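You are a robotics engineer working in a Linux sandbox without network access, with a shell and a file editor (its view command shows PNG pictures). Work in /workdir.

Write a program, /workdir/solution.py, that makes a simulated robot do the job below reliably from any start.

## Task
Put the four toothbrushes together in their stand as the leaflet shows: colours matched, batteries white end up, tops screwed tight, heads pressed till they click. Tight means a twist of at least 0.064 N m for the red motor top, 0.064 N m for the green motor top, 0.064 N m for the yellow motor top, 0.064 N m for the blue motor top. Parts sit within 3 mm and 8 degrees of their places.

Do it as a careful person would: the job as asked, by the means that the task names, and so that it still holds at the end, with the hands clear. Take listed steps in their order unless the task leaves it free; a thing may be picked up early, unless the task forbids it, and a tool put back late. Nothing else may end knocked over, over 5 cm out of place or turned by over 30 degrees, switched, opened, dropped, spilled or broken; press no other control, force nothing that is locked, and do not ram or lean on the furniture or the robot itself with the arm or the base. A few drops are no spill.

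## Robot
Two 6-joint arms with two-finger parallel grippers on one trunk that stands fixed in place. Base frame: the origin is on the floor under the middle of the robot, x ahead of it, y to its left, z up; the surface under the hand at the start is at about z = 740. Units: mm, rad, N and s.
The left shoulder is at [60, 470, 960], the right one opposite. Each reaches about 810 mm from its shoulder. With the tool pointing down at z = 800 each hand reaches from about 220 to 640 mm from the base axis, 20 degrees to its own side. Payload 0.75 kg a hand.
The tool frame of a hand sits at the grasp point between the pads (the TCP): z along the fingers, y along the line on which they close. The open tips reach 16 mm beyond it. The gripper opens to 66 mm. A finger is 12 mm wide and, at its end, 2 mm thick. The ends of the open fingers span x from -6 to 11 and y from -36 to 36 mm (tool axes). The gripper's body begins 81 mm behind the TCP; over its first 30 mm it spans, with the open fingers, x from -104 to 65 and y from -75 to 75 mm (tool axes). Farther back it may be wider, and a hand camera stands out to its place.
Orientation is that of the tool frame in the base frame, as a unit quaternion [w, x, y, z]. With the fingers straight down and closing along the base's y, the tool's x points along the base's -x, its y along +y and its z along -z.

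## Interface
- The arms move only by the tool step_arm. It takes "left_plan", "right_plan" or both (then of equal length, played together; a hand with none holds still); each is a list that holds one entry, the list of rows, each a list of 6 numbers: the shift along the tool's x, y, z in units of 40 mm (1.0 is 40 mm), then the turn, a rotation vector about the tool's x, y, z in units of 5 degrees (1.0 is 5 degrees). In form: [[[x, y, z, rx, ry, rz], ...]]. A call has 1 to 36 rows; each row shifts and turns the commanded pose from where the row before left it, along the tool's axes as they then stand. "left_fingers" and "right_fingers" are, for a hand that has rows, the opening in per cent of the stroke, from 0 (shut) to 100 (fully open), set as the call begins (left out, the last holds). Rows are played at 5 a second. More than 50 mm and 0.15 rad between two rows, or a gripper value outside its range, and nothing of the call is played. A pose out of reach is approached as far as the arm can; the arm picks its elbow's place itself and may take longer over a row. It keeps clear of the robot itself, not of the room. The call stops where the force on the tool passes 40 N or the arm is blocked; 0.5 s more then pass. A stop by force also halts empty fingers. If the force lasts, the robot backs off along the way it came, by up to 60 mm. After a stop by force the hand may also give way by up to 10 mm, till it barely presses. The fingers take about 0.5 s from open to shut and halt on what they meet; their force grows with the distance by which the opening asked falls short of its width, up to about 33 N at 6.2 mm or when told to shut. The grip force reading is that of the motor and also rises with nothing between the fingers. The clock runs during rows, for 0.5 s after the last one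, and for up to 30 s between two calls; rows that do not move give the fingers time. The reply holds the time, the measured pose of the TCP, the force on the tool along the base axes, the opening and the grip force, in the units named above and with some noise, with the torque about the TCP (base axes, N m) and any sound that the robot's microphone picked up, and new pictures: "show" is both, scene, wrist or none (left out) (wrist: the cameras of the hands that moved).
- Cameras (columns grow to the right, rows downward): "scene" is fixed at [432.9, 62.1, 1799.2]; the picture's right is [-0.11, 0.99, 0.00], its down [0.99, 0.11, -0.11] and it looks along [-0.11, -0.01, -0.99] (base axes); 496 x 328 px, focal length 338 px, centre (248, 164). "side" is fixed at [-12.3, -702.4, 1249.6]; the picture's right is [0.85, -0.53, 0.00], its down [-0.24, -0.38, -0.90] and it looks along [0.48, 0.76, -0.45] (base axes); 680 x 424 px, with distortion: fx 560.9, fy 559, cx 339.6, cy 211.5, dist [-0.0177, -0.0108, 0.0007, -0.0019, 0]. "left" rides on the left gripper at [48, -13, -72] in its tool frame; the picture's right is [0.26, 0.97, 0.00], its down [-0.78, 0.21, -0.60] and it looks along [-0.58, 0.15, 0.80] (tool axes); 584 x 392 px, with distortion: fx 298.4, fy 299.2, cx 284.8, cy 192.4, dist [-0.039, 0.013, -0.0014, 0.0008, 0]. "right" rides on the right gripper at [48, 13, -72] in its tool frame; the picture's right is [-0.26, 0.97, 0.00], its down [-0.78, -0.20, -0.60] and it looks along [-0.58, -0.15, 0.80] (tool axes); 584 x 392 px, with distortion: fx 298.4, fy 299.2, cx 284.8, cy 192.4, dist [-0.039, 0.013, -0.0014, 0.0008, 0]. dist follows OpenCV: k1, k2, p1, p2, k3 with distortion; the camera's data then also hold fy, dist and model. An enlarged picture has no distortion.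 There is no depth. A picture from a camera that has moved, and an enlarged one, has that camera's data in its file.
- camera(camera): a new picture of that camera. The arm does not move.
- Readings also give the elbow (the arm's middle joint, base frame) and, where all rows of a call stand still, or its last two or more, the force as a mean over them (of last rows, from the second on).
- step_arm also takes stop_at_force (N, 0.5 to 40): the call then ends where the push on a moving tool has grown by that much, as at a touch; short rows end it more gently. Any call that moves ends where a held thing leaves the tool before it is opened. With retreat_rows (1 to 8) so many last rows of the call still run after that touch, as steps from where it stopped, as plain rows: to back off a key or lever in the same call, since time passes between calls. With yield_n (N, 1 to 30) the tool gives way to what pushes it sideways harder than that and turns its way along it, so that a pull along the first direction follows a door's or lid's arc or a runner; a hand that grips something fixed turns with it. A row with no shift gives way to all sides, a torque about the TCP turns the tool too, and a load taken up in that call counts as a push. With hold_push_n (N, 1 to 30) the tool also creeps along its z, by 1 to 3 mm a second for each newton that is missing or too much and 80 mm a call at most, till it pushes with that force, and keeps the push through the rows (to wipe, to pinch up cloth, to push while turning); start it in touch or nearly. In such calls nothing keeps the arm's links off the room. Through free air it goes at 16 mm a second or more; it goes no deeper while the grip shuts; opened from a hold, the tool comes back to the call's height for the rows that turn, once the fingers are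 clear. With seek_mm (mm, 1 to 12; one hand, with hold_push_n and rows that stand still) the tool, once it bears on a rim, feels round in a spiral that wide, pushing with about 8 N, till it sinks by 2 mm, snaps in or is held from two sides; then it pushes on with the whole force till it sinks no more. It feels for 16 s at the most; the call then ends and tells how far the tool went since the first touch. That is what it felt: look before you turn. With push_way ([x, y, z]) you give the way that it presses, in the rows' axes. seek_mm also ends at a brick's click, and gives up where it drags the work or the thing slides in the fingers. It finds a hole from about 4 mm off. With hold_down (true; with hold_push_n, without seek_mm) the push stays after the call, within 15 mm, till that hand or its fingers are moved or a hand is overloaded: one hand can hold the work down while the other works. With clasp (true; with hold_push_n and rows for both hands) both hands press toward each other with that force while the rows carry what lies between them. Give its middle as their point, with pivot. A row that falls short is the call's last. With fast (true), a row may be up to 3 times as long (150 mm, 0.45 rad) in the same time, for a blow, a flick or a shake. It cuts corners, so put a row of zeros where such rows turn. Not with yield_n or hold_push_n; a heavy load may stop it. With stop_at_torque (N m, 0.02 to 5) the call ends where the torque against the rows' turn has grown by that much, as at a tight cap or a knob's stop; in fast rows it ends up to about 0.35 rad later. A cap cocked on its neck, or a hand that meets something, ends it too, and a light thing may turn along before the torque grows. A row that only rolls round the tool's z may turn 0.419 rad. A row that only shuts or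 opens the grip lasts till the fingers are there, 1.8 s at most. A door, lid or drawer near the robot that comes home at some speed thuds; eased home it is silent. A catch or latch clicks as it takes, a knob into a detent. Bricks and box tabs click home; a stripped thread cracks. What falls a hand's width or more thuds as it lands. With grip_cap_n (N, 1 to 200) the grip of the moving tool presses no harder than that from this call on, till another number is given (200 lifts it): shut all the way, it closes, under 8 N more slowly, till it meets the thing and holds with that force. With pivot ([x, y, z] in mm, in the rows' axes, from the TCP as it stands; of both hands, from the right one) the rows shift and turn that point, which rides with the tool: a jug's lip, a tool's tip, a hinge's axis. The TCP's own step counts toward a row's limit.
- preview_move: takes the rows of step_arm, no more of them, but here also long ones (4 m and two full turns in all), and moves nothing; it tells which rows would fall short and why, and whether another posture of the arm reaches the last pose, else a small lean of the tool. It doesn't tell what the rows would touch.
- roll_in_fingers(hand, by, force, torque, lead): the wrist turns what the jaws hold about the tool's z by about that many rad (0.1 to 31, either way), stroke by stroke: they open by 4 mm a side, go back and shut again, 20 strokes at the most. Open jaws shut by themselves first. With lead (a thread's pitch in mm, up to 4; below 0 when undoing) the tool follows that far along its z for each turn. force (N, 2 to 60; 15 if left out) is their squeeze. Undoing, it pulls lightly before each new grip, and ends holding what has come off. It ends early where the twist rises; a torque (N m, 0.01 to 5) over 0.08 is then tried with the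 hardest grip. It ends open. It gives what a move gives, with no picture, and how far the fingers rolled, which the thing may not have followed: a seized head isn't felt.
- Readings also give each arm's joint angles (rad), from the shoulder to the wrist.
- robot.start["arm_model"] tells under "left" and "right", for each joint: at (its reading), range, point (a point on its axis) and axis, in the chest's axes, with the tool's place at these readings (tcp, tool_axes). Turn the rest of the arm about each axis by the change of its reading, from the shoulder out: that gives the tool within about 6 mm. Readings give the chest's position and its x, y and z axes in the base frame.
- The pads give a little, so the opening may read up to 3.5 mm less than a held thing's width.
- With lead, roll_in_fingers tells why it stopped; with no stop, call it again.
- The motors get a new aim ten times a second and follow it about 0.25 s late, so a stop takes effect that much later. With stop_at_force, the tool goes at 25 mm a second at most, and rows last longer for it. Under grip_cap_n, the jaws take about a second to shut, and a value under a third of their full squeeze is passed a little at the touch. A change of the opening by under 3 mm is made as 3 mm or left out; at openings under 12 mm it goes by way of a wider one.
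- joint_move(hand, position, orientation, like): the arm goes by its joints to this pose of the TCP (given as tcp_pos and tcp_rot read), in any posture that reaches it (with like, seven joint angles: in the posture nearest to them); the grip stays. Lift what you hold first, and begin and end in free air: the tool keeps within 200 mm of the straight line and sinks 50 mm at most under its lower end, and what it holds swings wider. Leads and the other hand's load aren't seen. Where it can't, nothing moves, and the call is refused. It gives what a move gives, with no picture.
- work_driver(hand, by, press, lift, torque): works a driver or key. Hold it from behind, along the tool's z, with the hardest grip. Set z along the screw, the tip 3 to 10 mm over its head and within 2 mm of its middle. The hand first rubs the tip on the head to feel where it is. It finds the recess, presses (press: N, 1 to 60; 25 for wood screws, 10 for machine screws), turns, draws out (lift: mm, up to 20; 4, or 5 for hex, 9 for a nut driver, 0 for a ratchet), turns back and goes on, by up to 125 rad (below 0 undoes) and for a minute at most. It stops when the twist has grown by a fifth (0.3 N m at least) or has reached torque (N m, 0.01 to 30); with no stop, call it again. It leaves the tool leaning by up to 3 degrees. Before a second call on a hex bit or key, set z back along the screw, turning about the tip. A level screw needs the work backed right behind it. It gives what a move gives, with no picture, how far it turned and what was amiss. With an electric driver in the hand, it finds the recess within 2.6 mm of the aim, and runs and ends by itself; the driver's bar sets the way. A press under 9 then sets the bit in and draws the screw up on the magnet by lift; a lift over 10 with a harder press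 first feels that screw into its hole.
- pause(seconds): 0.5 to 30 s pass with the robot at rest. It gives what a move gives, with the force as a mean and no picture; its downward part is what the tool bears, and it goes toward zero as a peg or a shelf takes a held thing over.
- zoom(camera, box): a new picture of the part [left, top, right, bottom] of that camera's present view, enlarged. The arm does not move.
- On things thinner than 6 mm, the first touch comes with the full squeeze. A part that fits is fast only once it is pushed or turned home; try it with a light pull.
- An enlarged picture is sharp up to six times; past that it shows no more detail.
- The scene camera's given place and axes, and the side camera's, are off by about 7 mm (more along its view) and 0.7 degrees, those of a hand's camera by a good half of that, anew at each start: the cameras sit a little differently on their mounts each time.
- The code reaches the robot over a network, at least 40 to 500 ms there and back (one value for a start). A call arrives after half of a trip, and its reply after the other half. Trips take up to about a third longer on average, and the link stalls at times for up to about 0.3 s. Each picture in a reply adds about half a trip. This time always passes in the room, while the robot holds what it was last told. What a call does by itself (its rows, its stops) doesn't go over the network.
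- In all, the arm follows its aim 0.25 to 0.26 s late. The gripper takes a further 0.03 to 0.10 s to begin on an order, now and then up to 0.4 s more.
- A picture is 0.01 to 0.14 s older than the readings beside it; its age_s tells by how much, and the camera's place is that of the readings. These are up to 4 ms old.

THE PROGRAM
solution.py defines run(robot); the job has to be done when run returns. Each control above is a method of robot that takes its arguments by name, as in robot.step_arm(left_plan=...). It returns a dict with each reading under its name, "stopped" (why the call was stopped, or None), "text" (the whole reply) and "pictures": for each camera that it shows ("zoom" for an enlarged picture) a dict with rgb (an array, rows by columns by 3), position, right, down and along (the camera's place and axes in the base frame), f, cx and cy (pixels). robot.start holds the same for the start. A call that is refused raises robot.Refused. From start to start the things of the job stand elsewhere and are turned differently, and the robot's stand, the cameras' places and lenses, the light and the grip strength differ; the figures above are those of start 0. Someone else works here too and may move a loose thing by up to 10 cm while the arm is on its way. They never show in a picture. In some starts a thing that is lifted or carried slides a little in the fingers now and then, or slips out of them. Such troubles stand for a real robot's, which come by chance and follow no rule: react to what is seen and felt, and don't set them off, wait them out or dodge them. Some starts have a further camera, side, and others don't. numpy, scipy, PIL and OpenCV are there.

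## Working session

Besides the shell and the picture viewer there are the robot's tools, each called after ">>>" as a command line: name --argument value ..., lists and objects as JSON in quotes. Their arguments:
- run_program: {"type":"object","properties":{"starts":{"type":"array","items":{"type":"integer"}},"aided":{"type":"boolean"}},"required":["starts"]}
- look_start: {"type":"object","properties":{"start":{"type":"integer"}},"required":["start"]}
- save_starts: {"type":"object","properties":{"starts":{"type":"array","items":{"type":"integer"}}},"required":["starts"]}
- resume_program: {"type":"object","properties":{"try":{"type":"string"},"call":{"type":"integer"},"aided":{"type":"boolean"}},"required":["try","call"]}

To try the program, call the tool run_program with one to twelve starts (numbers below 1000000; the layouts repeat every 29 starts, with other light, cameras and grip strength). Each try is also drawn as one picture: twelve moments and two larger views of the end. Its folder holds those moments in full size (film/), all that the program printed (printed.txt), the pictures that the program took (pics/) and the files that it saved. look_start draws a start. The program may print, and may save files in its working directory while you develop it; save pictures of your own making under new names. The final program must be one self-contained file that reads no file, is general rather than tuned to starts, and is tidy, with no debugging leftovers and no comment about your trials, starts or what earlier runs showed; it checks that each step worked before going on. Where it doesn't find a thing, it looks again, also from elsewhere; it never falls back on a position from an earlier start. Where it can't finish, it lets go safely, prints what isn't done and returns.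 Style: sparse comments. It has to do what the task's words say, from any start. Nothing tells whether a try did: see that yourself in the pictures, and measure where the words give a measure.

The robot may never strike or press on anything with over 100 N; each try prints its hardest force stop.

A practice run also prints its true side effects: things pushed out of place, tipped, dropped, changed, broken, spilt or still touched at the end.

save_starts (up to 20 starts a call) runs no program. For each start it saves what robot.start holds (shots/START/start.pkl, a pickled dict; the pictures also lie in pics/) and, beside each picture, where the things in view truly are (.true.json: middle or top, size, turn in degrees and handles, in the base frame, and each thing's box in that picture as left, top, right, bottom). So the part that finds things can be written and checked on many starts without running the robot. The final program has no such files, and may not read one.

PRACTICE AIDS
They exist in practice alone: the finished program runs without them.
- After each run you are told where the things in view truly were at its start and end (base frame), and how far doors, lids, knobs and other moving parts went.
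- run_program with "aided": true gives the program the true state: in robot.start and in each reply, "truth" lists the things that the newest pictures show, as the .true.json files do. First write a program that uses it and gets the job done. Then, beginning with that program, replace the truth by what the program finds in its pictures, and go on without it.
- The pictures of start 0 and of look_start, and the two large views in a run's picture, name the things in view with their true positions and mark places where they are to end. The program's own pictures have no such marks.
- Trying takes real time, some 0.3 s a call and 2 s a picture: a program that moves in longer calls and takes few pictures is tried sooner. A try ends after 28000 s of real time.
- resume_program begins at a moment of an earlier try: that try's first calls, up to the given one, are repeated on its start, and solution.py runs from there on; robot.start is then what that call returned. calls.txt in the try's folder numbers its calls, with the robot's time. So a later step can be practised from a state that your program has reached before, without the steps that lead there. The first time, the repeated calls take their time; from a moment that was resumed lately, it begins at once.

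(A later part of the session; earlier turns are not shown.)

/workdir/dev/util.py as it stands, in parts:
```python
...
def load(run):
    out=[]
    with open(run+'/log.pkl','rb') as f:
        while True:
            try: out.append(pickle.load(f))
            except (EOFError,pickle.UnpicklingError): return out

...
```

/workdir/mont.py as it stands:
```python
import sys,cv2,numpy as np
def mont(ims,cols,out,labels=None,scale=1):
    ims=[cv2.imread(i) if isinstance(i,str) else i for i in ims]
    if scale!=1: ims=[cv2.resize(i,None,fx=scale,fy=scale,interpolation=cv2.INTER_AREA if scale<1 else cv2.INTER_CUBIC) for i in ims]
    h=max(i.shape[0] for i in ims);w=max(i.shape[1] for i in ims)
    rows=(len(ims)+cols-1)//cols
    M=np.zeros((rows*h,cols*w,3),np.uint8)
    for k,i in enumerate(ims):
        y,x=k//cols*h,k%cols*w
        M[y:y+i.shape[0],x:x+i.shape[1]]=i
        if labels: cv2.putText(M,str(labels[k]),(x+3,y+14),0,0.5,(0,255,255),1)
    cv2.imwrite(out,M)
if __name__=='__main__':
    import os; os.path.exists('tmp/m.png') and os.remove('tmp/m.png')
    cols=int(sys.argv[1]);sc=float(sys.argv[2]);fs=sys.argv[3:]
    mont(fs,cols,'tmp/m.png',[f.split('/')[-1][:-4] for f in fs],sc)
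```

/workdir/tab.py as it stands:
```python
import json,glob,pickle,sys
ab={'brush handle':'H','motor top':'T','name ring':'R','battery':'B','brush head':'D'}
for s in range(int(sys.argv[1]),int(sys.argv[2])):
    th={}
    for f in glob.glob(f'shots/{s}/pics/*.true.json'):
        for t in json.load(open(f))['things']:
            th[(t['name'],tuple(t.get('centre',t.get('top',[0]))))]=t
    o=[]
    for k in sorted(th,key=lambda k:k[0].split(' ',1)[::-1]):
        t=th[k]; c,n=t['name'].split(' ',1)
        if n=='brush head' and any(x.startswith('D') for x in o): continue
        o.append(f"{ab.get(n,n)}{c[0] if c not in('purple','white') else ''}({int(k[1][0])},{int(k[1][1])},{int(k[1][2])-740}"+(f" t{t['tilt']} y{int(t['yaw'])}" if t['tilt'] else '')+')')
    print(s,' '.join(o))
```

```bash
cd /workdir && cat src/35_stand.py src/40_arm.py src/45_eyes.py
```

```text
# ---------------------------------------------------------------- stand and mat

TABLE, MAT, DECK, FLOOR = 740.0, 750.0, 786.0, 758.0
PLACES = 62.0 * np.array([-1.5, -0.5, 0.5, 1.5])
COLOURS = ('blue', 'yellow', 'green', 'red')
LABELS = unit([[-0.6, -0.2, 0.8], [0.55, 0.25, -0.8], [-0.6, 0.8, -0.2], [0.8, -0.4, -0.4]])


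class Stand:
    """The stand on its mat. Its x points from the labels to the holes."""

    def __init__(self, T):
        self.T, self.colours = T, list(COLOURS)

    def hole(self, colour, z=DECK):
        return apply(self.T, [8, PLACES[self.colours.index(colour)], z])

    def ground(self, X):
        L = apply(inv(self.T), X)
        return np.where((np.abs(L[..., 0]) < 120) & (np.abs(L[..., 1]) < 325), MAT, TABLE)

    def patches(self):
        """Points in the stand's own axes by the colour that they have."""
        out = {c: np.array([[-26 + dx, y + dy, DECK] for dx in (-4, 4) for dy in (-14, 0, 14)])
               for c, y in zip(self.colours, PLACES)}
        out['white'] = np.array([[x, y, DECK] for x in (-26, 0, 32) for y in (-120, -62, 0, 62, 120)])
        return out

    def edges(self, view):
        pieces = [(*side, 'light') for side in rectangle(self.T, -40, 40, -125, 125, DECK, 4)]
        for colour, y in zip(self.colours, PLACES):
            label = rectangle(self.T, -34, -18, y - 20, y + 20, DECK + 0.5, 4)
            pieces += [(*side, 'vivid') for side in label]
            pieces.append((*circle(self.hole(colour), 13.65), 'dark'))
        for X, along, out in rectangle(self.T, -119.8, 119.8, -324.6, 324.6, MAT, 10):
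            if (view.eye - X[0]) @ out < -20:
                pieces.append((X, along, out, 'dark'))
        return Edges(pieces)

    def grey(self, view):
        uv = view.project(apply(self.T, self.patches()['white']))
        return np.median(view.at(view.rgb, uv[view.shows(uv)]), 0)


def find_stand(view):
    """The stand as a fixed camera sees it, or None. Corrects that camera's colours and pose."""
    stand, best = Stand(np.eye(4)), 0.4
    tone = np.log(view.rgb + 0.03)
    spots = np.mgrid[250:650:4, -300:300:4, 0:1].reshape(3, -1).T
    uv = view.project(spots + DECK * UP)
    spots = spots[view.shows(uv) & (shade(view.at(view.rgb, uv), 'vivid') < 0.35)]
    for yaw in np.arange(-45, 46, 3) * DEG if len(spots) else ():
        *labels, deck = (view.at(tone, view.project(spots[:, None] + X @ rot_z(yaw).T))
                         for X in stand.patches().values())
        tints = (np.mean(labels, 2) - deck.mean(1)) @ LABELS.T
        score = np.minimum(tints.max(0), 0.3).sum(1) - deck.std(1).sum(1) - np.std(labels, 2).mean((0, 2))
        if score.max() > best:
            best, found = score.max(), (yaw, spots[score.argmax()], tints[:, score.argmax()].argmax(1))
    if best == 0.4 or len(set(found[2])) < 4:
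        return None
    stand.T, stand.colours = pose(rot_z(found[0]), found[1]), [COLOURS[k] for k in found[2]]
    view.balance(stand.grey(view))
    given = view.T
    if not locate(view, stand, certainty([10, 10, 10, 1, 1, 3]), 3):
        return None
    seen_at = apply(given @ inv(view.T), apply(stand.T, [[0, -100, DECK], [0, 100, DECK]]))
    dx, dy, _ = seen_at[1] - seen_at[0]
    T = pose(rot_z(np.arctan2(-dx, dy)), seen_at.mean(0) * [1, 1, 0])
    view.T, stand.T = T @ inv(stand.T) @ view.T, T
    return stand


def aim_roughly(view, stand):
    """Turn the camera by up to some degrees, so that the stand's colours fall into place."""
    span = 0.19 * view.f
    shifts = np.mgrid[-span:span:57j, -span:span:57j].reshape(2, -1, 1).T[0][:, None]
    tone = np.log(view.rgb + 0.03)
    maps = {name: ramp(tone @ np.float32(tint), 0.15, 0.4) for name, tint in zip(COLOURS, LABELS)}
    maps['white'] = view.map('white')
    maps = {name: cv2.GaussianBlur(m, (0, 0), span / 28) for name, m in maps.items()}
    given, best = view.T, (-1,)
    for roll in np.arange(-8, 9, 2) * DEG:
        view.T = given @ pose(rot_z(roll))
        score = sum(view.at(maps[name], view.project(apply(stand.T, X)) + shifts).sum(1)
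                    for name, X in stand.patches().items())
        if score.max() > best[0]:
            best = (score.max(), view.T, shifts[score.argmax(), 0])
    view.T = best[1]
    X = apply(stand.T, np.vstack(list(stand.patches().values())))
    X = X[view.shows(view.project(X) + best[2])]
    if len(X) > 3:
        rays = unit(np.insert((view.project(X) + best[2] - view.centre) / view.f, 2, 1, -1))
        view.T = pose(Rotation.align_vectors(unit(X - view.eye), rays)[0].as_matrix(), view.eye)


def locate(view, stand, prior, reach):
    """Move the camera so that stand and mat fit its picture, from reach pixels off at most. Gives
    what the edges alone tell of a further twist (information, gradient), or None."""
    start = view.T
    for pixels in np.geomspace(max(reach, 2), 1.5, 3 + int(np.log2(max(reach, 2)))):
        offset, J, count = stand.edges(view).search(view, max(pixels, 2), view.eye)
        pull, step = prior @ twist(view.T, start, view.eye), np.zeros(6)
        for _ in range(3):
            weight = robust(offset + J @ step, pixels / 2.5) * 2
            H, g = J.T @ (J * weight[:, None]), -J.T @ (weight * offset)
            step = np.linalg.solve(H + prior, g + pull)
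        view.T = twisted(view.T, step, view.eye)
    if (np.abs(offset + J @ step) < 0.6).sum() < max(60, 0.45 * count):
        view.T = start
        return None
    return H, g - H @ step


# ---------------------------------------------------------------- arms

UPPER_ARM, FOREARM, HAND = np.array([59.55, 0, 300]), 300.0, 199.744
TOOL = rot_y(np.pi / 2)
DOWN = rot_y(np.pi)
STROKE = 66.0
JOINTS = [0, 1, 3, 4, 5, 6]
# calibration: shift of the base, joint offsets, sag of the joints per N m, camera mount
SPREAD = np.r_[[12, 12, 6], np.array([2, 1, 1, 4, 2, 3]) * DEG,
               np.array([1e-3, 0.04, 0.08, 0.5, 0.5, 0.5]) * DEG, [4, 4, 6], [0.45 * DEG] * 3]
SOFTNESS = 1e-3 / np.array([200, 270, 450, 150, 300, 20])
SLACK = certainty([0.3, 0.3, 0.3, 0.07, 0.07, 0.07])


class Link:
    """The robot and its latest readings."""

    def __init__(self, robot):
        self.robot, self.readings = robot, robot.start

    def call(self, control, **arguments):
        try:
            reply = getattr(self.robot, control)(**arguments)
        except self.robot.Refused as refusal:
            raise Trouble(f'{control} was refused: {refusal}') from None
        if 'left_tcp_pos' in reply:
            self.readings = reply
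        return reply


class Arm:
    """An arm with its calibration. q are true joint angles, read and command those of the motors."""

    def __init__(self, link, side):
        self.link, self.side, self.sign = link, side, 1 if side == 'right' else -1
        start = link.readings
        model = start['arm_model'][side]
        self.shoulder = np.add(start['chest position'], model['point'][1]).round()
        self.low, self.high = np.array(model['range'])[JOINTS].T
        self.mount = inv(self.read_pose()) @ camera_pose(start['pictures'][side])
        self.fix, self.spread = np.zeros(len(SPREAD)), np.diag(SPREAD ** 2)
        self.sightings = []
        self.opening, self.push, self.load = STROKE, 0, np.zeros(6)
        self.refresh()
        self.command = self.read

    def reading(self, name):
        return self.link.readings[f'{self.side}_{name}']

    def read_pose(self):
        return pose(Rotation.from_quat(np.roll(self.reading('tcp_rot'), -1)).as_matrix(),
                    self.reading('tcp_pos'))

    def chain(self, q):
        """The tool's pose, a point on each joint's axis, and the axes."""
        s = self.sign
        R1 = rot_z(s * q[0])
        elbow = self.shoulder + R1 @ rot_y(q[1]) @ UPPER_ARM
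        R3 = R1 @ rot_y(q[1] + q[2] - np.pi / 2)
        wrist = elbow + FOREARM * R3[:, 0]
        R5 = R3 @ rot_x(s * q[3]) @ rot_y(q[4])
        T = pose(R5 @ rot_x(s * q[5]) @ TOOL, wrist + HAND * R5[:, 0])
        return (T, np.array([self.shoulder, self.shoulder, elbow, wrist, wrist, wrist]),
                np.array([s * UP, R1[:, 1], R1[:, 1], s * R3[:, 0], R5[:, 1], s * R5[:, 0]]))

    def jacobian(self, q, about):
        _, points, axes = self.chain(q)
        return np.vstack([np.cross(axes, about - self.fix[:3] - points).T, axes.T])

    def weight(self, q):
        """Roughly the torque of gravity at each joint."""
        T, points, axes = self.chain(q)
        moment = np.zeros((6, 3))
        for mass, centre, joints in ((0.8, 0.3 * points[1] + 0.7 * points[2], 2),
                                     (0.8, points[2:4].mean(0), 3),
                                     (0.9, apply(T, [-8, 0, -105]), 6)):
            moment[:joints] += mass * (centre - points[:joints])
        return 0.00981 * (moment[:, 0] * axes[:, 1] - moment[:, 1] * axes[:, 0])

    def error(self, q):
        return self.fix[3:9] + self.fix[9:15] * self.weight(q)

    def tool(self, q):
        return shifted(self.chain(q)[0], self.fix[:3])

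    @property
    def camera(self):
        """The camera's pose in the tool's axes."""
        return self.mount @ pose(exp_rot(self.fix[18:]), self.fix[15:18])

    def solve(self, T, margin=0.05):
        """The joint angles for a pose of the tool, with elbow up and wrist bent down, or None."""
        x, y, z = T[:3, 3] - self.fix[:3] - HAND * T[:3, 2] - self.shoulder
        a, r = norm(UPPER_ARM), np.hypot(x, y)
        d = np.hypot(r, z)
        if not 120 < d < a + FOREARM - 1 - 100 * margin:
            return None
        lean = np.arctan2(r, z) - np.arccos((a * a + d * d - FOREARM ** 2) / (2 * a * d))
        heading, pitch = np.arctan2(y, x), np.arctan2(a * np.cos(lean) - z, r - a * np.sin(lean))
        M = (rot_z(heading) @ rot_y(pitch)).T @ T[:3, :3] @ TOOL.T
        q2, s = lean - np.arctan2(UPPER_ARM[0], UPPER_ARM[2]), self.sign
        q = np.array([s * heading, q2, pitch + np.pi / 2 - q2, s * np.arctan2(M[1, 0], -M[2, 0]),
                      np.arccos(np.clip(M[0, 0], -1, 1)), s * np.arctan2(M[0, 1], M[0, 2])])
        motors = q - self.fix[3:9]
        inside = (motors > self.low + margin).all() and (motors < self.high - margin).all()
        return q if inside and q[4] > 0.2 + 2 * margin else None

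    def refresh(self):
        """Take in the readings; the tool's pose adds digits to the joint angles."""
        q, T = np.array(self.reading('joint angles'))[JOINTS], self.read_pose()
        model = self.chain(q)[0]
        scale = np.array([10] * 3 + [1600] * 3)
        J = self.jacobian(q, model[:3, 3] + self.fix[:3]) * scale[:, None]
        self.read = q + np.linalg.solve(J.T @ J + np.eye(6) * 1e7,
                                        J.T @ (twist(model, T, model[:3, 3]) * scale))
        self.q = self.read + self.error(self.read)
        self.T = self.tool(self.q)

    def camera_at(self, read):
        """The camera's true pose at these motor angles and its change with the calibration."""
        q = read + self.error(read)
        T = self.tool(q) @ self.camera
        J = self.jacobian(q, T[:3, 3])
        return T, np.hstack([np.eye(6, 3), J, J * self.weight(read), np.kron(np.eye(2), T[:3, :3])])

    def learn(self, read, T, H, g):
        """Add a sighting of the stand and fit the calibration to all of them."""
        slack = H @ np.linalg.inv(H + SLACK)
        self.sightings.append((read, T, H - slack @ H, g - slack @ g))
        for _ in range(4 if len(self.sightings) < 10 else 1):
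            A, b = np.diag(SPREAD ** -2.0), -self.fix / SPREAD ** 2
            for read, T, H, g in self.sightings:
                model, J = self.camera_at(read)
                off = twist(T, model, T[:3, 3])
                trust = 1 if len(self.sightings) < 10 else 1 / (1 + off @ H @ off / 60)
                A, b = A + trust * J.T @ H @ J, b + trust * J.T @ (g - H @ off)
            self.spread = np.linalg.inv(A)
            self.fix = self.fix + self.spread @ b
        self.refresh()

    def play_band(self, q):
        """How far friction leaves the motors from their command when they turn up, and down."""
        load = self.weight(q)[1]
        return (np.array([-2, -1.3 * load, -5.5, -2, 0.5, -3]) * 1e-3,
                np.array([2, 3.9 * load, 2.5, 2, 4, 3]) * 1e-3)

    def follow(self, path, opening=None, rest=0, push=0, **options):
        """Go through true joint angles, one to a row. The commands take up the friction and lie
        so far beyond the path that the tool would bear down with push newtons."""
        at, lag, last = self.read, self.read - self.command + self.load, np.zeros(6)
        commands = [self.command]
        for k, q in enumerate(path):
            want = q - self.error(q)
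            moves = np.abs(want - at) > 8e-4
            rising, falling = self.play_band(q)
            lag = np.where(moves, np.where(want > at, rising, falling), lag)
            last = np.where(moves, np.sign(want - at), last)
            at = np.where(moves, want, at)
            force = self.push + np.clip(push - self.push, -4 * (k + 1), 4 * (k + 1))
            self.load = -force * SOFTNESS * self.jacobian(q, self.tool(q)[:3, 3])[2]
            commands.append(at - lag + self.load)
        self.push = force if len(path) else self.push
        reply = self.play(commands + commands[-1:] * rest, opening, **options)
        if not (self.push or reply['stopped'] or options.keys() & {'stop_at_force', 'hold_push_n'}):
            rising, falling = self.play_band(self.q)
            now = np.clip(self.read - self.command, rising, falling)
            self.command = self.read - np.where(last == 0, now, lag)
        return reply

    def play(self, commands, opening=None, show=None, **options):
        """Send a chain of motor commands, of which the first is the present one."""
        rows, passed, A = [], [commands[0]], self.chain(commands[0])[0]
        for a, b in zip(commands, commands[1:]):
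            D = inv(A) @ self.chain(b)[0]
            count = int(max(norm(D[:3, 3]) / 44, norm(log_rot(D[:3, :3])) / 0.135)) + 1
            for k in range(1, count + 1):
                passed.append(a + (b - a) * k / count)
                B = self.chain(passed[-1])[0]
                D, A = inv(A) @ B, B
                rows.append(np.r_[D[:3, 3] / 40, log_rot(D[:3, :3]) / (5 * DEG)].tolist())
        if opening is not None:
            self.opening = float(np.clip(opening, 0, STROKE))
            options[f'{self.side}_fingers'] = 100 * self.opening / STROKE
        rows = rows or [[0.0] * 6]
        while rows:
            batch, rows = rows[:36], rows[36:]
            if show and not rows:
                options['show'] = show
            reply = self.link.call('step_arm', **{f'{self.side}_plan': [batch]}, **options)
            if reply['stopped']:
                break
        self.refresh()
        self.command = commands[-1]
        if 'hold_push_n' in options or 'yield_n' in options:
            self.command = self.read
        elif reply['stopped']:
            fine = [a + (b - a) * t for a, b in zip(passed, passed[1:]) for t in np.linspace(0, 1, 21)]
            J = self.jacobian(self.read, self.T[:3, 3]) * np.repeat([1, 100], 3)[:, None]
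            self.command = min(fine + passed, key=lambda q: norm(J @ (q - self.read)))
        return reply

    def straight(self, T, step=20, start=None):
        """Joint angles along the straight way to a pose, or None."""
        A = self.T if start is None else start
        d = twist(A, T, A[:3, 3])
        count = int(max(norm(d[:3]) / step, norm(d[3:]) / 0.1)) + 1
        path = [self.solve(twisted(A, d * k / count, A[:3, 3]), 0) for k in range(count + 1)]
        if any(q is None for q in path) or np.abs(np.diff(path, axis=0)).max() > 0.6:
            return None
        return path[1:]

    def swing(self, q, start=None):
        """Joint angles along an even turn of all joints, easing out at the end."""
        q0 = self.q if start is None else start
        poses = [self.chain(q0 + (q - q0) * t)[0] for t in np.linspace(0, 1, 7)]
        steps = np.array([twist(a, b, a[:3, 3]) for a, b in zip(poses, poses[1:])])
        count = int(6 * max(norm(steps[:, :3]).max() / 40, norm(steps[:, 3:]).max() / 0.13)) + 1
        return [q0 + (q - q0) * t for t in np.r_[1:count, count - 0.3, count] / count]

    def line(self, T, step=20, **options):
        path = self.straight(T, step)
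        if path is None:
            raise Trouble('the straight way is out of reach')
        return self.follow(path, **options)

    def settle(self, T, point=(0, 0, 0), across=0.5, along=1.5, way=UP, tries=6):
        """Correct until a point that rides with the tool lies where the pose T has it."""
        for attempt in range(tries + 1):
            at = apply(self.T, point)
            off = twist(self.T, T, at)
            ahead = off[:3] @ way
            miss = norm(off[:3] - ahead * way)
            if (miss < across and abs(ahead) < along and norm(off[3:]) < DEG) or attempt == tries:
                return miss
            W = certainty([across / 2, across / 2, along / 2, 0.4, 0.4, 0.6], turn_onto(UP, way))
            J = self.jacobian(self.q, at)
            effort = np.array([1 / 4, 1 / 2, 1 / 4, 1 / 4, 1 / 4, 1 / 8]) * 1e3
            step = np.linalg.solve(J.T @ W @ J + np.diag(effort ** 2) / 4, J.T @ W @ off)
            self.follow([self.q + step], rest=1)


# ---------------------------------------------------------------- the hand's shape and looking

def finger_corners(opening, side):
    rows = [(16.5, 6.2, 2.2), (-36, 28, 24.5), (-62, 28, 24.5)]
    return np.array([[1 + x, side * (opening / 2 + y), z]
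                     for z, half, thick in rows for x in (-half, half) for y in (-0.3, thick)])


class Eyes:
    """Takes pictures and finds out from where they were taken."""

    def __init__(self, link):
        self.link, self.stand = link, None
        self.gains = {name: np.ones(3) for name in link.readings['pictures']}
        self.fixed = {}

    def hand_view(self, arm, picture, parts=()):
        """A hand camera's picture at its true pose; the stand in it improves the calibration."""
        view = View(picture, self.gains[arm.side])
        view.T = arm.camera
        for side in (-1, 1):
            view.paint(view.hidden, finger_corners(arm.reading('gripper_width'), side))
        grow = np.ones((int(view.f / (60 if len(arm.sightings) > 5 else 10)) | 1,) * 2, np.uint8)
        dark = cv2.dilate((view.rgb.max(2) < 0.2).astype(np.uint8), np.ones((5, 5), np.uint8))
        view.hidden = cv2.dilate(view.hidden, grow) & dark | cv2.erode(view.hidden, grow)
        view.T, J = arm.camera_at(arm.read)
        doubt = J @ arm.spread @ J.T + np.linalg.inv(SLACK)
        blur = np.sqrt(np.trace(doubt[3:, 3:]))
        fingers = view.hidden.copy()
        for part in parts:
            part.paint(view, view.hidden, 2)
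        if blur > 0.6 * DEG:
            aim_roughly(view, self.stand)
            doubt = np.linalg.inv(certainty([15, 15, 15, 4, 4, 4]))
        found = locate(view, self.stand, np.linalg.inv(doubt * 4), view.f * min(0.033, 8 * blur))
        if found:
            if not arm.sightings:
                view.balance(self.stand.grey(view))
                self.gains[arm.side] = view.gains
            arm.learn(arm.read, view.T, *found)
        else:
            view.T = arm.camera_at(arm.read)[0]
        view.hidden, view.located = fingers, bool(found)
        return view

    def window(self, view, X, least=6):
        """The box in a view that shows the points X, enlarged six times at the most."""
        uv = view.project(X)
        half = view.size / 2 * np.clip((np.ptp(uv, axis=0) / view.size).max(), 1 / least, 1)
        middle = np.clip((uv.min(0) + uv.max(0)) / 2, half, view.size - half)
        return [int(round(x)) for x in np.r_[middle - half, middle + half]]

    def enlarge(self, name, view, X, least=6):
        picture = self.link.call('zoom', camera=name, box=self.window(view, X, least))['pictures']['zoom']
        close = View(picture, self.gains[name])
        close.T = view.T @ inv(view.given) @ close.given
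        rays = np.insert((np.indices(close.size).T - close.centre) / close.f, 2, 1, -1)
        close.hidden = view.at(view.hidden, view.project(apply(close.T, 100 * rays)))
        return close
```

```bash
cd /workdir && cat dev/log.py dev/exp.py dev/util.py dev/e6.py
```

```text
import pickle as _pk, os as _os, time as _time, sys as _sys
_sys.path.insert(0,'/workdir/dev')
np.set_printoptions(precision=2,suppress=True,linewidth=200)
START=int(_os.getcwd().split('start')[-1].split('_')[0])
_logf=open('log.pkl','wb'); _txt=open('log.txt','w'); NCALL=[0]; _t0=_time.time()
def rec(kind,**d): _pk.dump(dict(kind=kind,n=NCALL[0],**d),_logf); _logf.flush()
def say(*a): print(f'[{NCALL[0]}]',*[round(float(x),2) if isinstance(x,(float,np.floating)) else x for x in a],file=_txt,flush=True)
_call=Link.call
def _logged(self,control,**kw):
    r=_call(self,control,**kw); NCALL[0]+=1
    d={k:v for k,v in r.items() if k!='pictures'}
    files=sorted(_os.listdir('pics'))[-1] if r['pictures'] else None
    for p in r['pictures'].values(): p['file']='pics/'+files[:-4]+'.png' if files.endswith('png') else None
    rec('call',name=control,kw=kw,r=d,file=files,wall=_time.time()-_t0)
    extra=[x for x in r['text'].split('\n') if not x.startswith(('left_','right_','time_s','chest','left joints','right joints','pictures'))]
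    if control not in('zoom','camera') and (extra or r['stopped']): say('   >',control,extra,r['stopped'])
    return r
Link.call=_logged
_hv=Eyes.hand_view
def _hand_view(self,arm,picture,*a,**k):
    pred=arm.camera_at(arm.read)[0]; v=_hv(self,arm,picture,*a,**k); v.file=picture.get('file')
    rec('view',file=v.file,side=arm.side,T=v.T,pred=pred,located=v.located,gains=self.gains[arm.side],tool=arm.T,read=arm.read,width=arm.reading('gripper_width'),camera=arm.camera,stand=self.stand.T,fix=arm.fix)
    return v
Eyes.hand_view=_hand_view
PARK=np.array([0.0,-0.8,2.0,0,1.5,0.0])
def look_pose(arm,target,dist,R,down=-0.25):
    C=arm.camera; ray=R@C[:3,:3]@unit([0,down,1]); return pose(R,target-ray*dist-R@C[:3,3])
def setup(robot):
    link=Link(robot); arms={s:Arm(link,s) for s in('left','right')}; eyes=Eyes(link)
    for a in arms.values(): a.follow(a.swing(PARK))
    v=View(link.call('camera',camera='scene')['pictures']['scene'],np.ones(3))
    z=eyes.enlarge('scene',v,np.array([[x,y,760] for x in(300,560) for y in(-220,320)]))
    eyes.stand=st=find_stand(z); say('stand',st.T[:3,3],log_rot(st.T[:3,:3])/DEG,st.colours)
    return link,arms,eyes,st
def calibrate(a,eyes,st):
    s=a.sign
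    for y,dist,tilt,head,roll in [(60,330,20,40,0),(90,260,15,45,-50),(60,260,10,45,60),(60,260,45,-20,0),(30,260,35,70,30),(-30,280,50,30,0),(30,220,25,0,-80),(-40,240,15,40,70)]:
        R=rot_z(s*head*DEG)@rot_y(-tilt*DEG)@rot_z(s*(roll-head)*DEG)@DOWN
        q=a.solve(look_pose(a,apply(st.T,[0,-s*y,DECK]),dist,R))
        if q is None: say('unreachable',y,dist,tilt,head,roll); continue
        r=a.follow(a.swing(q),rest=2,show='wrist'); pred=a.camera_at(a.read)[0]
        v=eyes.hand_view(a,r['pictures'][a.side]); d=twist(pred,v.T,v.eye); say(a.side,v.located,'innov',d[:3],d[3:]/DEG,'z',a.T[2,3])
    say('fix',a.fix[:3],a.fix[3:15]/DEG,a.fix[15:18],a.fix[18:]/DEG)

def tool_rot(heading,tilt): return rot_z(heading)@rot_y(-tilt)@DOWN
def heading(a,p): d=p-a.shoulder; return np.arctan2(d[1],d[0])
def snapshot(name,link,arms,eyes,parts,**more):
    d=dict(arms={s:{k:v for k,v in a.__dict__.items() if k!='link'} for s,a in arms.items()},gains=eyes.gains,stand=eyes.stand.__dict__,parts={k:(p.kind,p.colour,p.T) for k,p in parts.items()},more=more,n=NCALL[0])
    _pk.dump(d,open(f'/workdir/tmp/state_{name}.pkl','wb')); say('snapshot',name); print('snapshot',name,NCALL[0])
def restore(robot,name):
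    d=_pk.load(open(f'/workdir/tmp/state_{name}.pkl','rb')); link=Link(robot); arms={}; NCALL[0]=d['n']
    for s,x in d['arms'].items(): a=arms[s]=Arm.__new__(Arm); a.push,a.load=0,np.zeros(6); a.__dict__.update(x); a.link=link
    eyes=Eyes.__new__(Eyes); eyes.link=link; eyes.gains=d['gains']; eyes.stand=Stand(np.eye(4)); eyes.stand.__dict__.update(d['stand'])
    return link,arms,eyes,eyes.stand,{k:Part(*v) for k,v in d['parts'].items()},d['more']
def pts(part,m=8): 
    X=np.vstack([x for s in part.solids for x,_ in s.slices(part.T)]); return X+m*unit(X-part.middle)
def look(a,eyes,part,parts=(),more=None):
    v=eyes.hand_view(a,a.link.call('camera',camera=a.side)['pictures'][a.side],parts)
    X=pts(part) if more is None else np.vstack([pts(part),more])
    z=eyes.enlarge(a.side,v,X); z.file='pics/'+sorted(_os.listdir('pics'))[-1][:-4].rstrip('.')+'.png'
    rec('zoom',file=z.file,T=z.T,gains=z.gains,hidden=z.hidden,part=(part.kind,part.colour,part.T),tool=a.T)
    return v,z
def drawfit(z,parts,name):
    im=np.clip(z.rgb[:,:,::-1]*255,0,255).astype(np.uint8).copy()
    for p in parts:
        for u in z.project(p.edges(z).X): cv2.circle(im,tuple(np.round(u*8).astype(int)),5,(255,0,255),-1,cv2.LINE_AA,3)
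    cv2.imwrite(f'fit_{NCALL[0]:03d}_{name}.png',im)
def status(a,tag=''):
    say(tag,'tcp',a.T[:3,3].round(1),'F',np.array(a.reading('wrist_force')).round(1),'Tq',a.reading('wrist_torque'),'w',a.reading('gripper_width'),'g',a.reading('grip_force'))
def go(a,T,**o):
    q=a.solve(T); assert q is not None,'unreachable'; return a.follow(a.swing(q),**o)
def pick(a,eyes,part,s,tilt,opening,parts=(),head=None,**o):
    R=tool_rot(heading(a,part.middle) if head is None else head,tilt)
    up=lambda d,back=0:pose(R,part.point(s)+UP*d-back*R[:,2])
    T=up(25,part.length-s+25)
    if a.T[2,3]<950: a.line(shifted(a.T,UP*(950-a.T[2,3])),30)
    go(a,shifted(T,UP*(950-T[2,3])),opening=opening); a.line(T,rest=2)
    v,z=look(a,eyes,part,parts); T0=part.T
    sh=fit_part(part,[z],certainty([10,10,.1,.05,.05,20]),(8,5,3,1.5,.8,.5)); say('fit',str(part),sh,twist(T0,part.T,part.middle)[:3],v.located); drawfit(z,[part],'pre')
    a.line(up(part.length-s+25),10); a.line(up(0),10,rest=1); say('miss',twist(a.T,up(0),a.T[:3,3])[:3]); a.follow([],opening=0,rest=5,**o); status(a,'gripped')
    v,z=look(a,eyes,part,parts); T0=part.T
    sh=fit_part(part,[z],certainty([3,3,.2,2,2,20]),(3,1.5,.8,.5)); H=inv(a.T)@part.T; say('fit',sh,twist(T0,part.T,part.middle),'in hand',apply(H,[0,0,s]),H[:3,2]); drawfit(z,[part],'grip')
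    a.line(shifted(a.T,UP*(935-part.point(0)[2])),25,rest=1); status(a,'lifted'); part.T=a.T@H
    v,z=look(a,eyes,part,parts)
    sh=fit_part(part,[z],certainty([3,3,3,3,3,20]),(3,1.5,.8,.5)); H2=inv(a.T)@part.T; say('free fit',sh,'in hand',apply(H2,[0,0,s]),H2[:3,2],'foot shift',H2[:3,3]-H[:3,3]); drawfit(z,[part],'lift')
    return H,H2
def hover(a,b,eyes,part,H,below,s,gap,head,parts):
    """bring the held part's foot gap above point s of the part below; measure both; settle"""
    T=over(a,H,below.point(s)+UP*(gap+8),head); go(a,shifted(T,UP*max(0,935-below.point(s)[2]-gap-8))); a.line(T,12,rest=2); part.T=a.T@H
    v,z=look(a,eyes,part,list(parts)+[part],below.point(s-25)+np.array([EX,-EX,EY,-EY])*18)
    z2=spy(b,eyes,below.point(s),40)
    T0=below.T; sh=fit_part(part,[z],certainty([1,1,1,2,2,20]),(2,1,.5),[below]); H=inv(a.T)@part.T; sh2=fit_part(below,[z],certainty([1,1,.05,.5,.5,20]),(2,1,.5),[part])
    say('hover',v.located,sh,H[:3,3],sh2,twist(T0,below.T,below.point(s))[:3]); drawfit(z,[part,below],'hover'); drawfit(z2,[part,below],'spy')
    T=over(a,H,below.point(s)+UP*gap,head); a.line(T,4,rest=1); say('settle',a.settle(T,H[:3,3],across=.4)); return H
def over(a,H,p,head):
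    """tool pose with the held part upright at p"""
    R=a.T[:3,:3]; R=turn_onto(R@H[:3,2],UP)@R; R=rot_z(head-np.arctan2(R[1,1],R[0,1])+np.pi/2)@R
    return pose(R,p-R@H[:3,3])
def peek(link,eyes,name,p,size=45):
    v=View(link.call('camera',camera=name)['pictures'][name],np.ones(3)) if name not in _fixed else _fixed[name]; _fixed[name]=v
    eyes.enlarge(name,v,p+size*np.array([UP,-UP,EY,-EY]))
_fixed={}
def watch(b,eyes,p,dist=200):
    for t in (55,45,35,25):
        T=look_pose(b,p,dist,tool_rot(b.sign*95*DEG,t*DEG),-0.25)
        if b.solve(T) is not None: say('watch',t,T[:3,3]); return go(b,T,rest=1)
def spy(b,eyes,p,size=45):
    v=View(b.link.call('camera',camera=b.side)['pictures'][b.side],eyes.gains[b.side]) if b.side not in _fixed else _fixed[b.side]; _fixed[b.side]=v
    v.T=b.camera_at(b.read)[0]; z=eyes.enlarge(b.side,v,p+size*np.array([UP,-UP])); z.file='pics/'+sorted(_os.listdir('pics'))[-1][:-4].rstrip('.')+'.png'
    rec('zoom',file=z.file,T=z.T,gains=z.gains,hidden=z.hidden); return z
def views(a,eyes,part,parts,dist=190,zmin=865,dirs=((0,35),(-65,25),(65,25),(0,-10))):
    for h,t in dirs:
        for d in range(dist,400,15):
            T=look_pose(a,part.middle,d,tool_rot(heading(a,part.middle)*0.5+h*DEG,t*DEG),-0.2)
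            if T[2,3]>zmin: break
        if a.solve(T) is None: say('no view',h,t); continue
        go(a,T,rest=2); v,z=look(a,eyes,part,parts); say('view',str(part),v.located)
def turn(a,p,ang,step=0.14,**o):
    n=int(abs(ang)/step)+1; dn=a.T[:3,:3].T@-UP
    if 'hold_push_n' in o: o['push_way']=dn.tolist()
    r=a.link.call('step_arm',**{a.side+'_plan':[[[0,0,0]+(dn*ang/n/(5*DEG)).tolist()]*n]},pivot=apply(inv(a.T),p).tolist(),**o); a.refresh(); a.command=a.read; return r
def truth(link,*names):
    r=link.call('camera',camera='scene'); 
    for t in r.get('truth',{}).get('things',[]) if isinstance(r.get('truth'),dict) else r.get('truth',[]):
        if any(n in t['name'] for n in names): say('   T',{k:v for k,v in t.items() if k not in('box','boxes','size')})
def tr(link,cam='right',names=('green motor top','green brush handle')):
    r=link.call('camera',camera=cam); say('   T',[(t['name'].split()[-1],t.get('centre'),t.get('yaw'),t.get('tilt'),*[v for k,v in t.items() if k not in('name','centre','yaw','tilt','box','size','boxes')]) for t in r['truth'] if t['name'] in names and abs(t['centre'][0]-433)<20 and abs(t['centre'][1]-89)<20])
def press(a,T0,forces,log=None):
    q0=a.solve(T0,0); J=a.jacobian(q0,T0[:3,3]); up,dn=a.play_band(q0); trim=np.zeros(6)
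    for N in forces:
        T=pose(T0[:3,:3],np.r_[T0[:2,3],a.T[2,3]]); q=a.solve(T,0)
        r=a.play([a.command]+[q-a.error(q)-np.where(J[2]<0,up,dn)-N*SOFTNESS*J[2]+trim]*3); off=twist(a.T,T,T[:3,3]); off[2]=0; trim+=0.7*np.linalg.solve(J,off)
        say(' press',N,-off[:2],a.link.readings[a.side+'_mean force'],log() if log else '')
        if 'click' in r['text']: break
import sys,json,glob,pickle,os; sys.path.insert(0,'/workdir'); sys.path.insert(0,'/workdir/dev')
from sol import *
import sol
from mont import mont
np.set_printoptions(precision=2,suppress=True,linewidth=170)
def loadpic(f):
    p=json.load(open(f[:-4]+'.json')); p['rgb']=cv2.imread(f)[:,:,::-1].copy(); return p
def canvas(v,k=1): return cv2.resize(np.clip(v.rgb[:,:,::-1]*255,0,255).astype(np.uint8),None,fx=k,fy=k,interpolation=cv2.INTER_CUBIC)
def dots(im,v,X,col=(255,0,255),k=1):
    for u in v.project(X[v.depth(X)>5]): cv2.circle(im,tuple(np.round(((u+.5)*k-.5)*8).astype(int)),5,col,-1,cv2.LINE_AA,3)
    return im
def load(run):
    out=[]
    with open(run+'/log.pkl','rb') as f:
        while True:
            try: out.append(pickle.load(f))
            except (EOFError,pickle.UnpicklingError): return out

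def logview(run,x):
    v=View(loadpic(run+'/'+x['file']),x['gains']); v.T=x['T']
    if 'hidden' in x: v.hidden=x['hidden']
    return v
def showfit(v,parts,k=1):
    im=canvas(v,k)
    for p in parts: dots(im,v,p.edges(v).X,k=k)
    return im
def run(robot):
    link,arms,eyes,st,parts,m=restore(robot,'h'); a,b=arms['left'],arms['right']; h=parts['handle']; top=parts['top']; ring=parts['ring']; hd=parts['head']
    top.T=pose(p=h.point(70)); foot=lambda:apply(inv(top.T)@a.T,H[:3,3]); names=('green motor top','green name ring','white brush head')
    H,H2=pick(a,eyes,ring,17.5,5*DEG,32,[h,top],-20*DEG)
    H=hover(a,b,eyes,ring,H,top,80,3,-35*DEG,[h,top]); tr(link,names=names)
    snapshot('j',link,arms,eyes,parts,H=H); T0=a.T
    for k in range(1,5):
        a.line(shifted(T0,-4*k*UP),3,stop_at_force=10,rest=2); status(a,'down'); say(foot())
    spy(b,eyes,top.point(70),25); a.follow([],opening=30,rest=3); spy(b,eyes,top.point(70),25); a.line(shifted(a.T,40*UP),rest=2); tr(link,names=names)
    H,H2=pick(a,eyes,hd,28,15*DEG,35,[h,top],-20*DEG)
    H=hover(a,b,eyes,hd,H,top,80,3,-20*DEG,[h,top]); tr(link,names=names)
    snapshot('k',link,arms,eyes,parts,H=H); T0=a.T
    for k in range(1,4):
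        a.line(shifted(T0,-4*k*UP),3,stop_at_force=10,rest=2); status(a,'down'); say(foot())
    spy(b,eyes,top.point(80),30); tr(link,names=names)
    snapshot('l',link,arms,eyes,parts,H=H)
    if foot()[2]<76: press(a,T0,[3,3,6,6,9,12,15,18,21,24,27],foot)
    spy(b,eyes,top.point(80),30); tr(link,names=names)
```

```bash
cd /workdir && python3 tab.py 0 29 2>&1 | head -120; python3 - <<'E'
import json
d=json.load(open('shots/5/pics/000_scene.true.json')) if __import__('os').path.exists('shots/5/pics/000_scene.true.json') else None
import glob;print(glob.glob('shots/5/*'),glob.glob('shots/5/pics/*'))
print(json.dumps(d)[:3000])
E
```

```text
0 B(399,305,35) B(350,21,35) B(407,-212,35) B(315,66,35) Hb(589,-293,40) Hg(510,325,50) Hr(608,299,40) Hy(451,-252,50) D(513,183,44) Tg(624,259,13 t91 y42) Tr(540,276,23 t91 y-84) Rb(345,-204,14) Rg(347,319,14) Rr(344,148,14) Ry(308,-177,14)
1 B(324,37,7 t90 y89) B(346,168,25) B(389,-25,35) B(326,-202,7 t90 y92) Hb(526,-302,50) Hg(576,293,50) Hr(498,380,13 t90 y4) Hy(632,-300,40) D(563,183,44) Tg(639,258,13 t91 y-59) Tr(635,315,13 t91 y135) Rb(466,-201,14) Rg(462,297,14) Rr(492,204,14) Ry(346,-60,4)
2 B(388,392,25) B(349,279,35) B(327,21,35) B(360,-228,35) Hb(455,-237,50) Hg(476,307,50) Hr(521,360,50) Hy(476,-116,50) D(513,233,44) Tg(455,233,50) Tr(577,342,13 t91 y-63) Rb(357,-184,14) Rg(430,392,4) Rr(316,172,14) Ry(278,-105,4 t180 y-167)
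3 B(346,374,35) B(296,426,25) B(331,81,35) B(365,-214,35) Hb(455,-187,50) Hg(454,285,50) Hr(455,343,50) Hy(457,-69,50) D(513,283,44) Tg(497,391,23 t91 y-100) Tr(610,367,13 t91 y62) Rb(323,-10,14) Rg(291,230,4) Rr(306,343,14) Ry(352,29,14)
4 B(421,340,35) B(293,-37,25) B(370,-279,25) B(350,-103,35) Hb(608,-185,40) Hg(455,353,50) Hr(517,376,50) Hy(455,-132,50) D(513,233,44) Tg(512,334,23 t91 y126) Tr(585,337,13 t91 y66) Rb(294,14,4) Rg(409,391,9 t44 y118) Rr(352,398,4) Ry(387,-206,14)
5 B(390,351,35) B(355,275,35) B(338,-2,35) B(421,-230,35) Hb(594,-229,40) Hg(584,336,40) Hr(455,293,50) Hy(568,-181,40) D(513,233,44) Tg(455,233,50) Tr(486,422,13 t91 y89) Rb(398,-278,4) Rg(290,342,4) Rr(329,187,14) Ry(413,-185,14)
6 B(362,-53,35) B(387,176,35) B(363,-11,35) B(321,17,7 t90 y93) Hb(505,-287,50) Hg(526,297,50) Hr(613,262,40) Hy(637,-286,40) D(563,183,44) Tg(504,194,23 t91 y93) Tr(614,313,13 t91 y-87) Rb(488,-241,14) Rg(439,340,9 t53 y25) Rr(439,298,14) Ry(360,-225,14)
7 B(263,353,35) B(334,313,35) B(269,-224,25) B(370,-158,35) Hb(527,-159,40) Hg(373,493,13 t90 y-176) Hr(405,343,50) Hy(422,-112,50) D(463,283,44) Tg(538,376,13 t91 y139) Tr(438,402,23 t91 y118) Rb(288,43,14) Rg(256,267,14) Rr(284,196,14) Ry(353,-229,4)
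8 B(374,116,35) B(479,346,25) B(395,-298,35) B(387,51,35) Hb(505,-287,50) Hg(650,257,13 t90 y94) Hr(514,290,50) Hy(654,-234,40) D(563,183,44) Tg(505,183,50) Tr(554,356,13 t91 y106) Rb(359,-326,4) Rg(386,-36,14) Rr(342,11,8 t90 y88) Ry(382,-73,14)
9 B(367,92,35) B(412,265,35) B(379,-264,35) B(404,-304,35) Hb(518,-169,50) Hg(505,303,50) Hr(621,260,40) Hy(505,-227,50) D(563,183,44) Tg(510,237,23 t91 y164) Tr(553,278,23 t91 y-153) Rb(370,54,14) Rg(339,12,8 t90 y62) Rr(370,124,14) Ry(435,-263,14)
10 B(300,153,35) B(344,302,35) B(274,-76,35) B(263,-211,35) Hb(564,-290,40) Hg(405,303,50) Hr(369,382,13 t90 y-173) Hy(405,-227,50) D(463,183,44) Tg(505,354,13 t91 y77) Tr(558,293,13 t91 y77) Ty(513,-235,13 t92 y-168) Rb(328,-238,14) Rg(294,59,14) Ry(308,-280,14)
11 B(307,-22,35) B(322,91,35) B(336,-201,35) B(328,-111,35) Hb(585,-206,40) Hg(449,454,13 t90 y-1) Hr(614,305,40) Hy(454,-152,50) D(513,233,44) Tg(455,233,50) Tr(562,323,13 t91 y-86) Rb(343,1,14) Rg(293,40,4) Rr(314,397,4) Ry(330,-250,14)
12 B(354,-40,35) B(405,347,25) B(324,-283,35) B(329,-131,35) Hb(523,-303,50) Hg(455,180,50) Hr(506,317,50) Hy(468,-295,50) D(513,183,44) Tg(609,293,13 t91 y166) Tr(582,266,13 t91 y-5) Ty(564,-241,13 t91 y130) Rg(427,239,14) Rr(338,-8,14) Ry(416,-305,14)
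13 B(399,337,35) B(356,261,35) B(297,115,25) B(309,-222,35) Hb(560,-249,40) Hg(455,318,50) Hr(529,361,50) Hy(473,-182,50) D(513,233,44) Tg(600,307,13 t91 y33) Tr(592,378,13 t91 y118) Rb(423,-226,14) Rg(294,-10,8 t90 y-90) Rr(292,203,4) Ry(332,-64,14)
14 B(355,249,35) B(276,29,7 t90 y88) B(383,-330,25) B(275,-3,7 t90 y-90) Hb(455,-287,50) Hg(455,303,50) Hr(607,308,40) Hy(455,-227,50) D(513,183,44) Tg(459,226,23 t91 y-84) Tr(587,291,13 t91 y-164) Rb(354,-116,14) Rg(310,-102,14) Rr(294,340,4) Ry(379,-257,14)
15 B(320,208,7 t90 y89) B(358,68,35) B(414,-297,35) B(343,-246,25) Hb(505,-287,50) Hg(502,288,50) Hr(644,264,40) Hy(616,-251,40) D(563,183,44) Tg(506,233,23 t91 y8) Tr(564,280,23 t91 y1) Rb(373,-324,9 t50 y-108) Rg(361,5,14) Rr(447,327,14) Ry(410,-180,14)
16 B(382,266,35) B(378,54,35) B(469,-260,35) B(343,-230,25) Hb(572,-297,50) Hg(509,388,13 t90 y-177) Hr(638,249,40) Hy(513,-306,50) D(563,183,44) Tg(662,332,13 t91 y58) Tr(558,346,19 t82 y159) Rb(342,70,4) Rg(417,244,14) Rr(375,323,14) Ry(399,-183,14)
17 B(324,55,7 t90 y-88) B(342,163,25) B(380,1,35) B(393,-280,35) Hb(510,-300,50) Hg(636,274,40) Hr(515,349,40) Hy(517,-221,50) D(563,183,44) Tg(505,183,50) Tr(627,352,13 t91 y-144) Rb(369,-54,14) Rg(447,303,14) Rr(377,346,4) Ry(430,-283,14)
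18 B(320,129,7 t90 y-90) B(372,159,35) B(364,-10,35) B(391,-315,35) Hb(658,-243,40) Hg(505,303,50) Hr(505,243,50) Hy(634,-332,13 t90 y-98) D(563,183,44) Tg(505,183,50) Tr(565,303,50) Rb(374,41,14) Rg(371,287,14) Rr(338,227,4 t180 y10) Ry(357,-295,14)
19 B(270,129,7 t90 y-90) B(307,-19,35) B(331,22,35) B(276,-111,7 t90 y92) Hb(455,-237,50) Hg(458,250,50) Hr(566,318,40) Hy(472,-167,50) D(513,233,44) Tg(593,366,13 t91 y118) Tr(515,353,50) Rb(387,-218,14) Rg(336,396,4) Rr(357,357,14) Ry(325,-212,14)
20 B(393,-84,35) B(366,91,35) B(347,2,25) B(328,-177,7 t90 y-88) Hb(645,-306,40) Hg(505,303,50) Hr(505,243,50) Hy(505,-227,50) D(563,183,44) Tg(609,250,18 t83 y-24) Tr(653,309,13 t91 y44) Rb(374,51,14) Rg(348,140,9 t51 y63) Rr(423,241,14) Ry(380,-307,14)
21 B(379,76,35) B(344,108,25) B(321,-154,7 t90 y87) B(431,-202,35) Hb(637,-236,40) Hg(652,339,40) Hr(516,232,50) Hy(509,-241,50) D(563,183,44) Tg(505,183,50) Tr(632,281,13 t105 y-41) Rb(404,-298,14) Rg(340,287,4) Rr(401,161,14) Ry(341,-58,8 t90 y-100)
22 B(322,283,7 t90 y-90) B(346,170,25) B(342,-66,25) B(457,-300,35) Hb(610,-280,40) Hg(615,350,40) Hr(662,319,40) Hy(505,-227,50) D(563,183,44) Tg(499,278,23 t91 y-103) Tr(625,299,13 t103 y43) Rb(370,-247,14) Rg(341,230,4) Rr(367,83,14) Ry(399,-107,14)
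23 B(437,346,25) B(366,326,35) B(495,-285,35) B(372,93,35) Hb(628,-266,40) Hg(621,332,40) Hr(505,243,50) Hy(505,-227,50) D(563,183,44) Tg(505,183,50) Tr(545,348,13 t91 y87) Rb(460,-282,14) Rg(412,281,14) Rr(360,-13,14) Ry(334,-312,4 t180 y-44)
24 B(358,-111,35) B(389,303,35) B(358,61,35) B(457,-297,35) Hb(505,-287,50) Hg(610,263,40) Hr(505,243,50) Hy(560,-261,50) D(563,183,44) Tg(520,298,23 t91 y129) Tr(608,359,13 t91 y68) Rb(377,-191,14) Rg(436,322,14) Rr(470,318,14) Ry(361,-297,14)
25 B(373,-14,35) B(345,151,25) B(327,-188,7 t90 y90) B(327,-274,7 t90 y90) Hb(641,-329,13 t90 y-95) Hg(505,303,50) Hr(505,243,50) Hy(505,-227,50) D(563,183,44) Tg(505,183,50) Tr(635,270,13 t91 y-85) Rb(398,-78,14) Rg(447,316,14) Rr(404,117,14) Ry(369,-331,8 t90 y7)
26 B(372,-112,35) B(461,326,35) B(360,-159,35) B(327,-89,7 t90 y-88) Hb(541,-295,50) Hg(509,228,50) Hr(543,323,50) Hy(505,-227,50) D(563,183,44) Tg(505,183,50) Tr(645,319,13 t91 y44) Rb(369,45,14) Rg(418,199,14) Rr(388,161,14) Ry(359,-284,14)
27 B(349,107,35) B(394,335,35) B(363,-216,35) B(324,-111,35) Hb(461,-258,50) Hg(585,320,40) Hr(472,296,50) Hy(455,-177,50) D(513,233,44) Tg(465,248,23 t91 y123) Tr(601,384,13 t91 y123) Rb(375,-261,14) Rg(308,378,14) Rr(356,389,9 t51 y-94) Ry(329,-229,14)
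28 B(326,310,7 t90 y90) B(388,10,35) B(393,53,35) B(374,-240,35) Hb(614,-294,40) Hg(655,291,40) Hr(520,243,50) Hy(505,-227,50) D(563,183,44) Tg(505,183,50) Tr(531,321,23 t90 y-19) Rb(393,-296,14) Rg(401,90,14) Rr(448,218,14) Ry(392,-30,14)
['shots/5/start.pkl', 'shots/5/pics'] ['shots/5/pics/000_scene.png', 'shots/5/pics/000_left.json', 'shots/5/pics/000_left.png', 'shots/5/pics/000_side.true.json', 'shots/5/pics/000_scene.json', 'shots/5/pics/000_scene.true.json', 'shots/5/pics/000_right.true.json', 'shots/5/pics/000_right.png', 'shots/5/pics/000_left.true.json', 'shots/5/pics/000_side.json', 'shots/5/pics/000_right.json', 'shots/5/pics/000_side.png']
{"time_s": 0.0, "things": [{"name": "red brush handle", "centre": [455.0, 293.0, 790.0], "size": [26.0, 26.0, 80.0], "yaw": -90.0, "tilt": 0, "foot_top_z": [750.0, 830.0], "box": [201, 80, 213, 100]}, {"name": "purple battery", "centre": [390.0, 351.0, 775.0], "size": [14.0, 14.0, 50.0], "yaw": 71.0, "tilt": 0, "foot_top_z": [750.0, 800.0], "box": [173, 92, 181, 103]}, {"name": "red name ring", "centre": [329.0, 187.0, 754.0], "size": [17.0, 17.0, 9.0], "yaw": 79.0, "tilt": 0, "foot_top_z": [750.0, 759.0], "box": [206, 147, 213, 153]}, {"name": "green brush handle", "centre": [584.0, 336.0, 780.0], "size": [26.0, 26.0, 80.0], "yaw": 56.0, "tilt": 0, "foot_top_z": [740.0, 820.0], "box": [218, 39, 229, 61]}, {"name": "purple battery", "centre": [355.0, 275.0, 775.0], "size": [14.0, 14.0, 50.0], "yaw": -173.0, "tilt": 0, "foot_top_z": [750.0, 800.0], "box": [186, 117, 194, 128]}, {"name": "green name ring", "centre": [290.0, 342.0, 744.0], "size": [17.0, 17.0, 9.0], "yaw": 89.0, "tilt": 0, "foot_top_z": [740.0, 749.0], "box": [155, 127, 162, 133]}, {"name": "yellow brush handle", "centre": [568.0, -181.0, 780.0], "size": [26.0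, 26.0, 80.0], "yaw": -109.0, "tilt": 0, "foot_top_z": [740.0, 820.0], "box": [362, 151, 380, 167]}, {"name": "purple battery", "centre": [338.0, -2.0, 775.0], "size": [14.0, 14.0, 50.0], "yaw": -130.0, "tilt": 0, "foot_top_z": [750.0, 800.0]}, {"name": "yellow name ring", "centre": [413.0, -185.0, 754.0], "size": [17.0, 17.0, 9.0], "yaw": -3.0, "tilt": 0, "foot_top_z": [750.0, 759.0], "box": [334, 204, 341, 210]}, {"name": "blue brush handle", "centre": [594.0, -229.0, 780.0], "size": [26.0, 26.0, 80.0], "yaw": 161.0, "tilt": 0, "foot_top_z": [740.0, 820.0], "box": [382, 154, 401, 170]}, {"name": "purple battery", "centre": [421.0, -230.0, 775.0], "size": [14.0, 14.0, 50.0], "yaw": 78.0, "tilt": 0, "foot_top_z": [750.0, 800.0], "box": [351, 210, 361, 218]}, {"name": "blue name ring", "centre": [398.0, -278.0, 744.0], "size": [17.0, 17.0, 9.0], "yaw": -32.0, "tilt": 0, "foot_top_z": [740.0, 749.0], "box": [360, 230, 367, 236]}, {"name": "red motor top", "centre": [486.0, 422.0, 753.0], "size": [26.0, 26.0, 80.0], "yaw": 89.0, "tilt": 91, "foot_top_z": [737.0, 769.0], "box": [168, 53, 190, 75]}, {"name": "white brush head", "centre": [513.0, 233.0, 784.0], "size": [14.0, 17.0, 69.0], "yaw": -90.0, "tilt": 0, "foot_top_z": [750.0, 819.0], "box": [233, 80, 240, 94]}, {"name": "green motor top", "centre": [455.0, 233.0, 790.0], "size": [26.0, 26.0, 80.0], "yaw": -90.0, "tilt": 0, "foot_top_z": [750.0, 830.0], "box": [219, 95, 229, 112]}, {"name": "white brush head", "centre": [513.0, 293.0, 784.0], "size": [14.0, 17.0, 69.0], "yaw": -90.0, "tilt": 0, "foot_top_z": [750.0, 819.0], "box": [216, 68, 223, 83]}]}
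```

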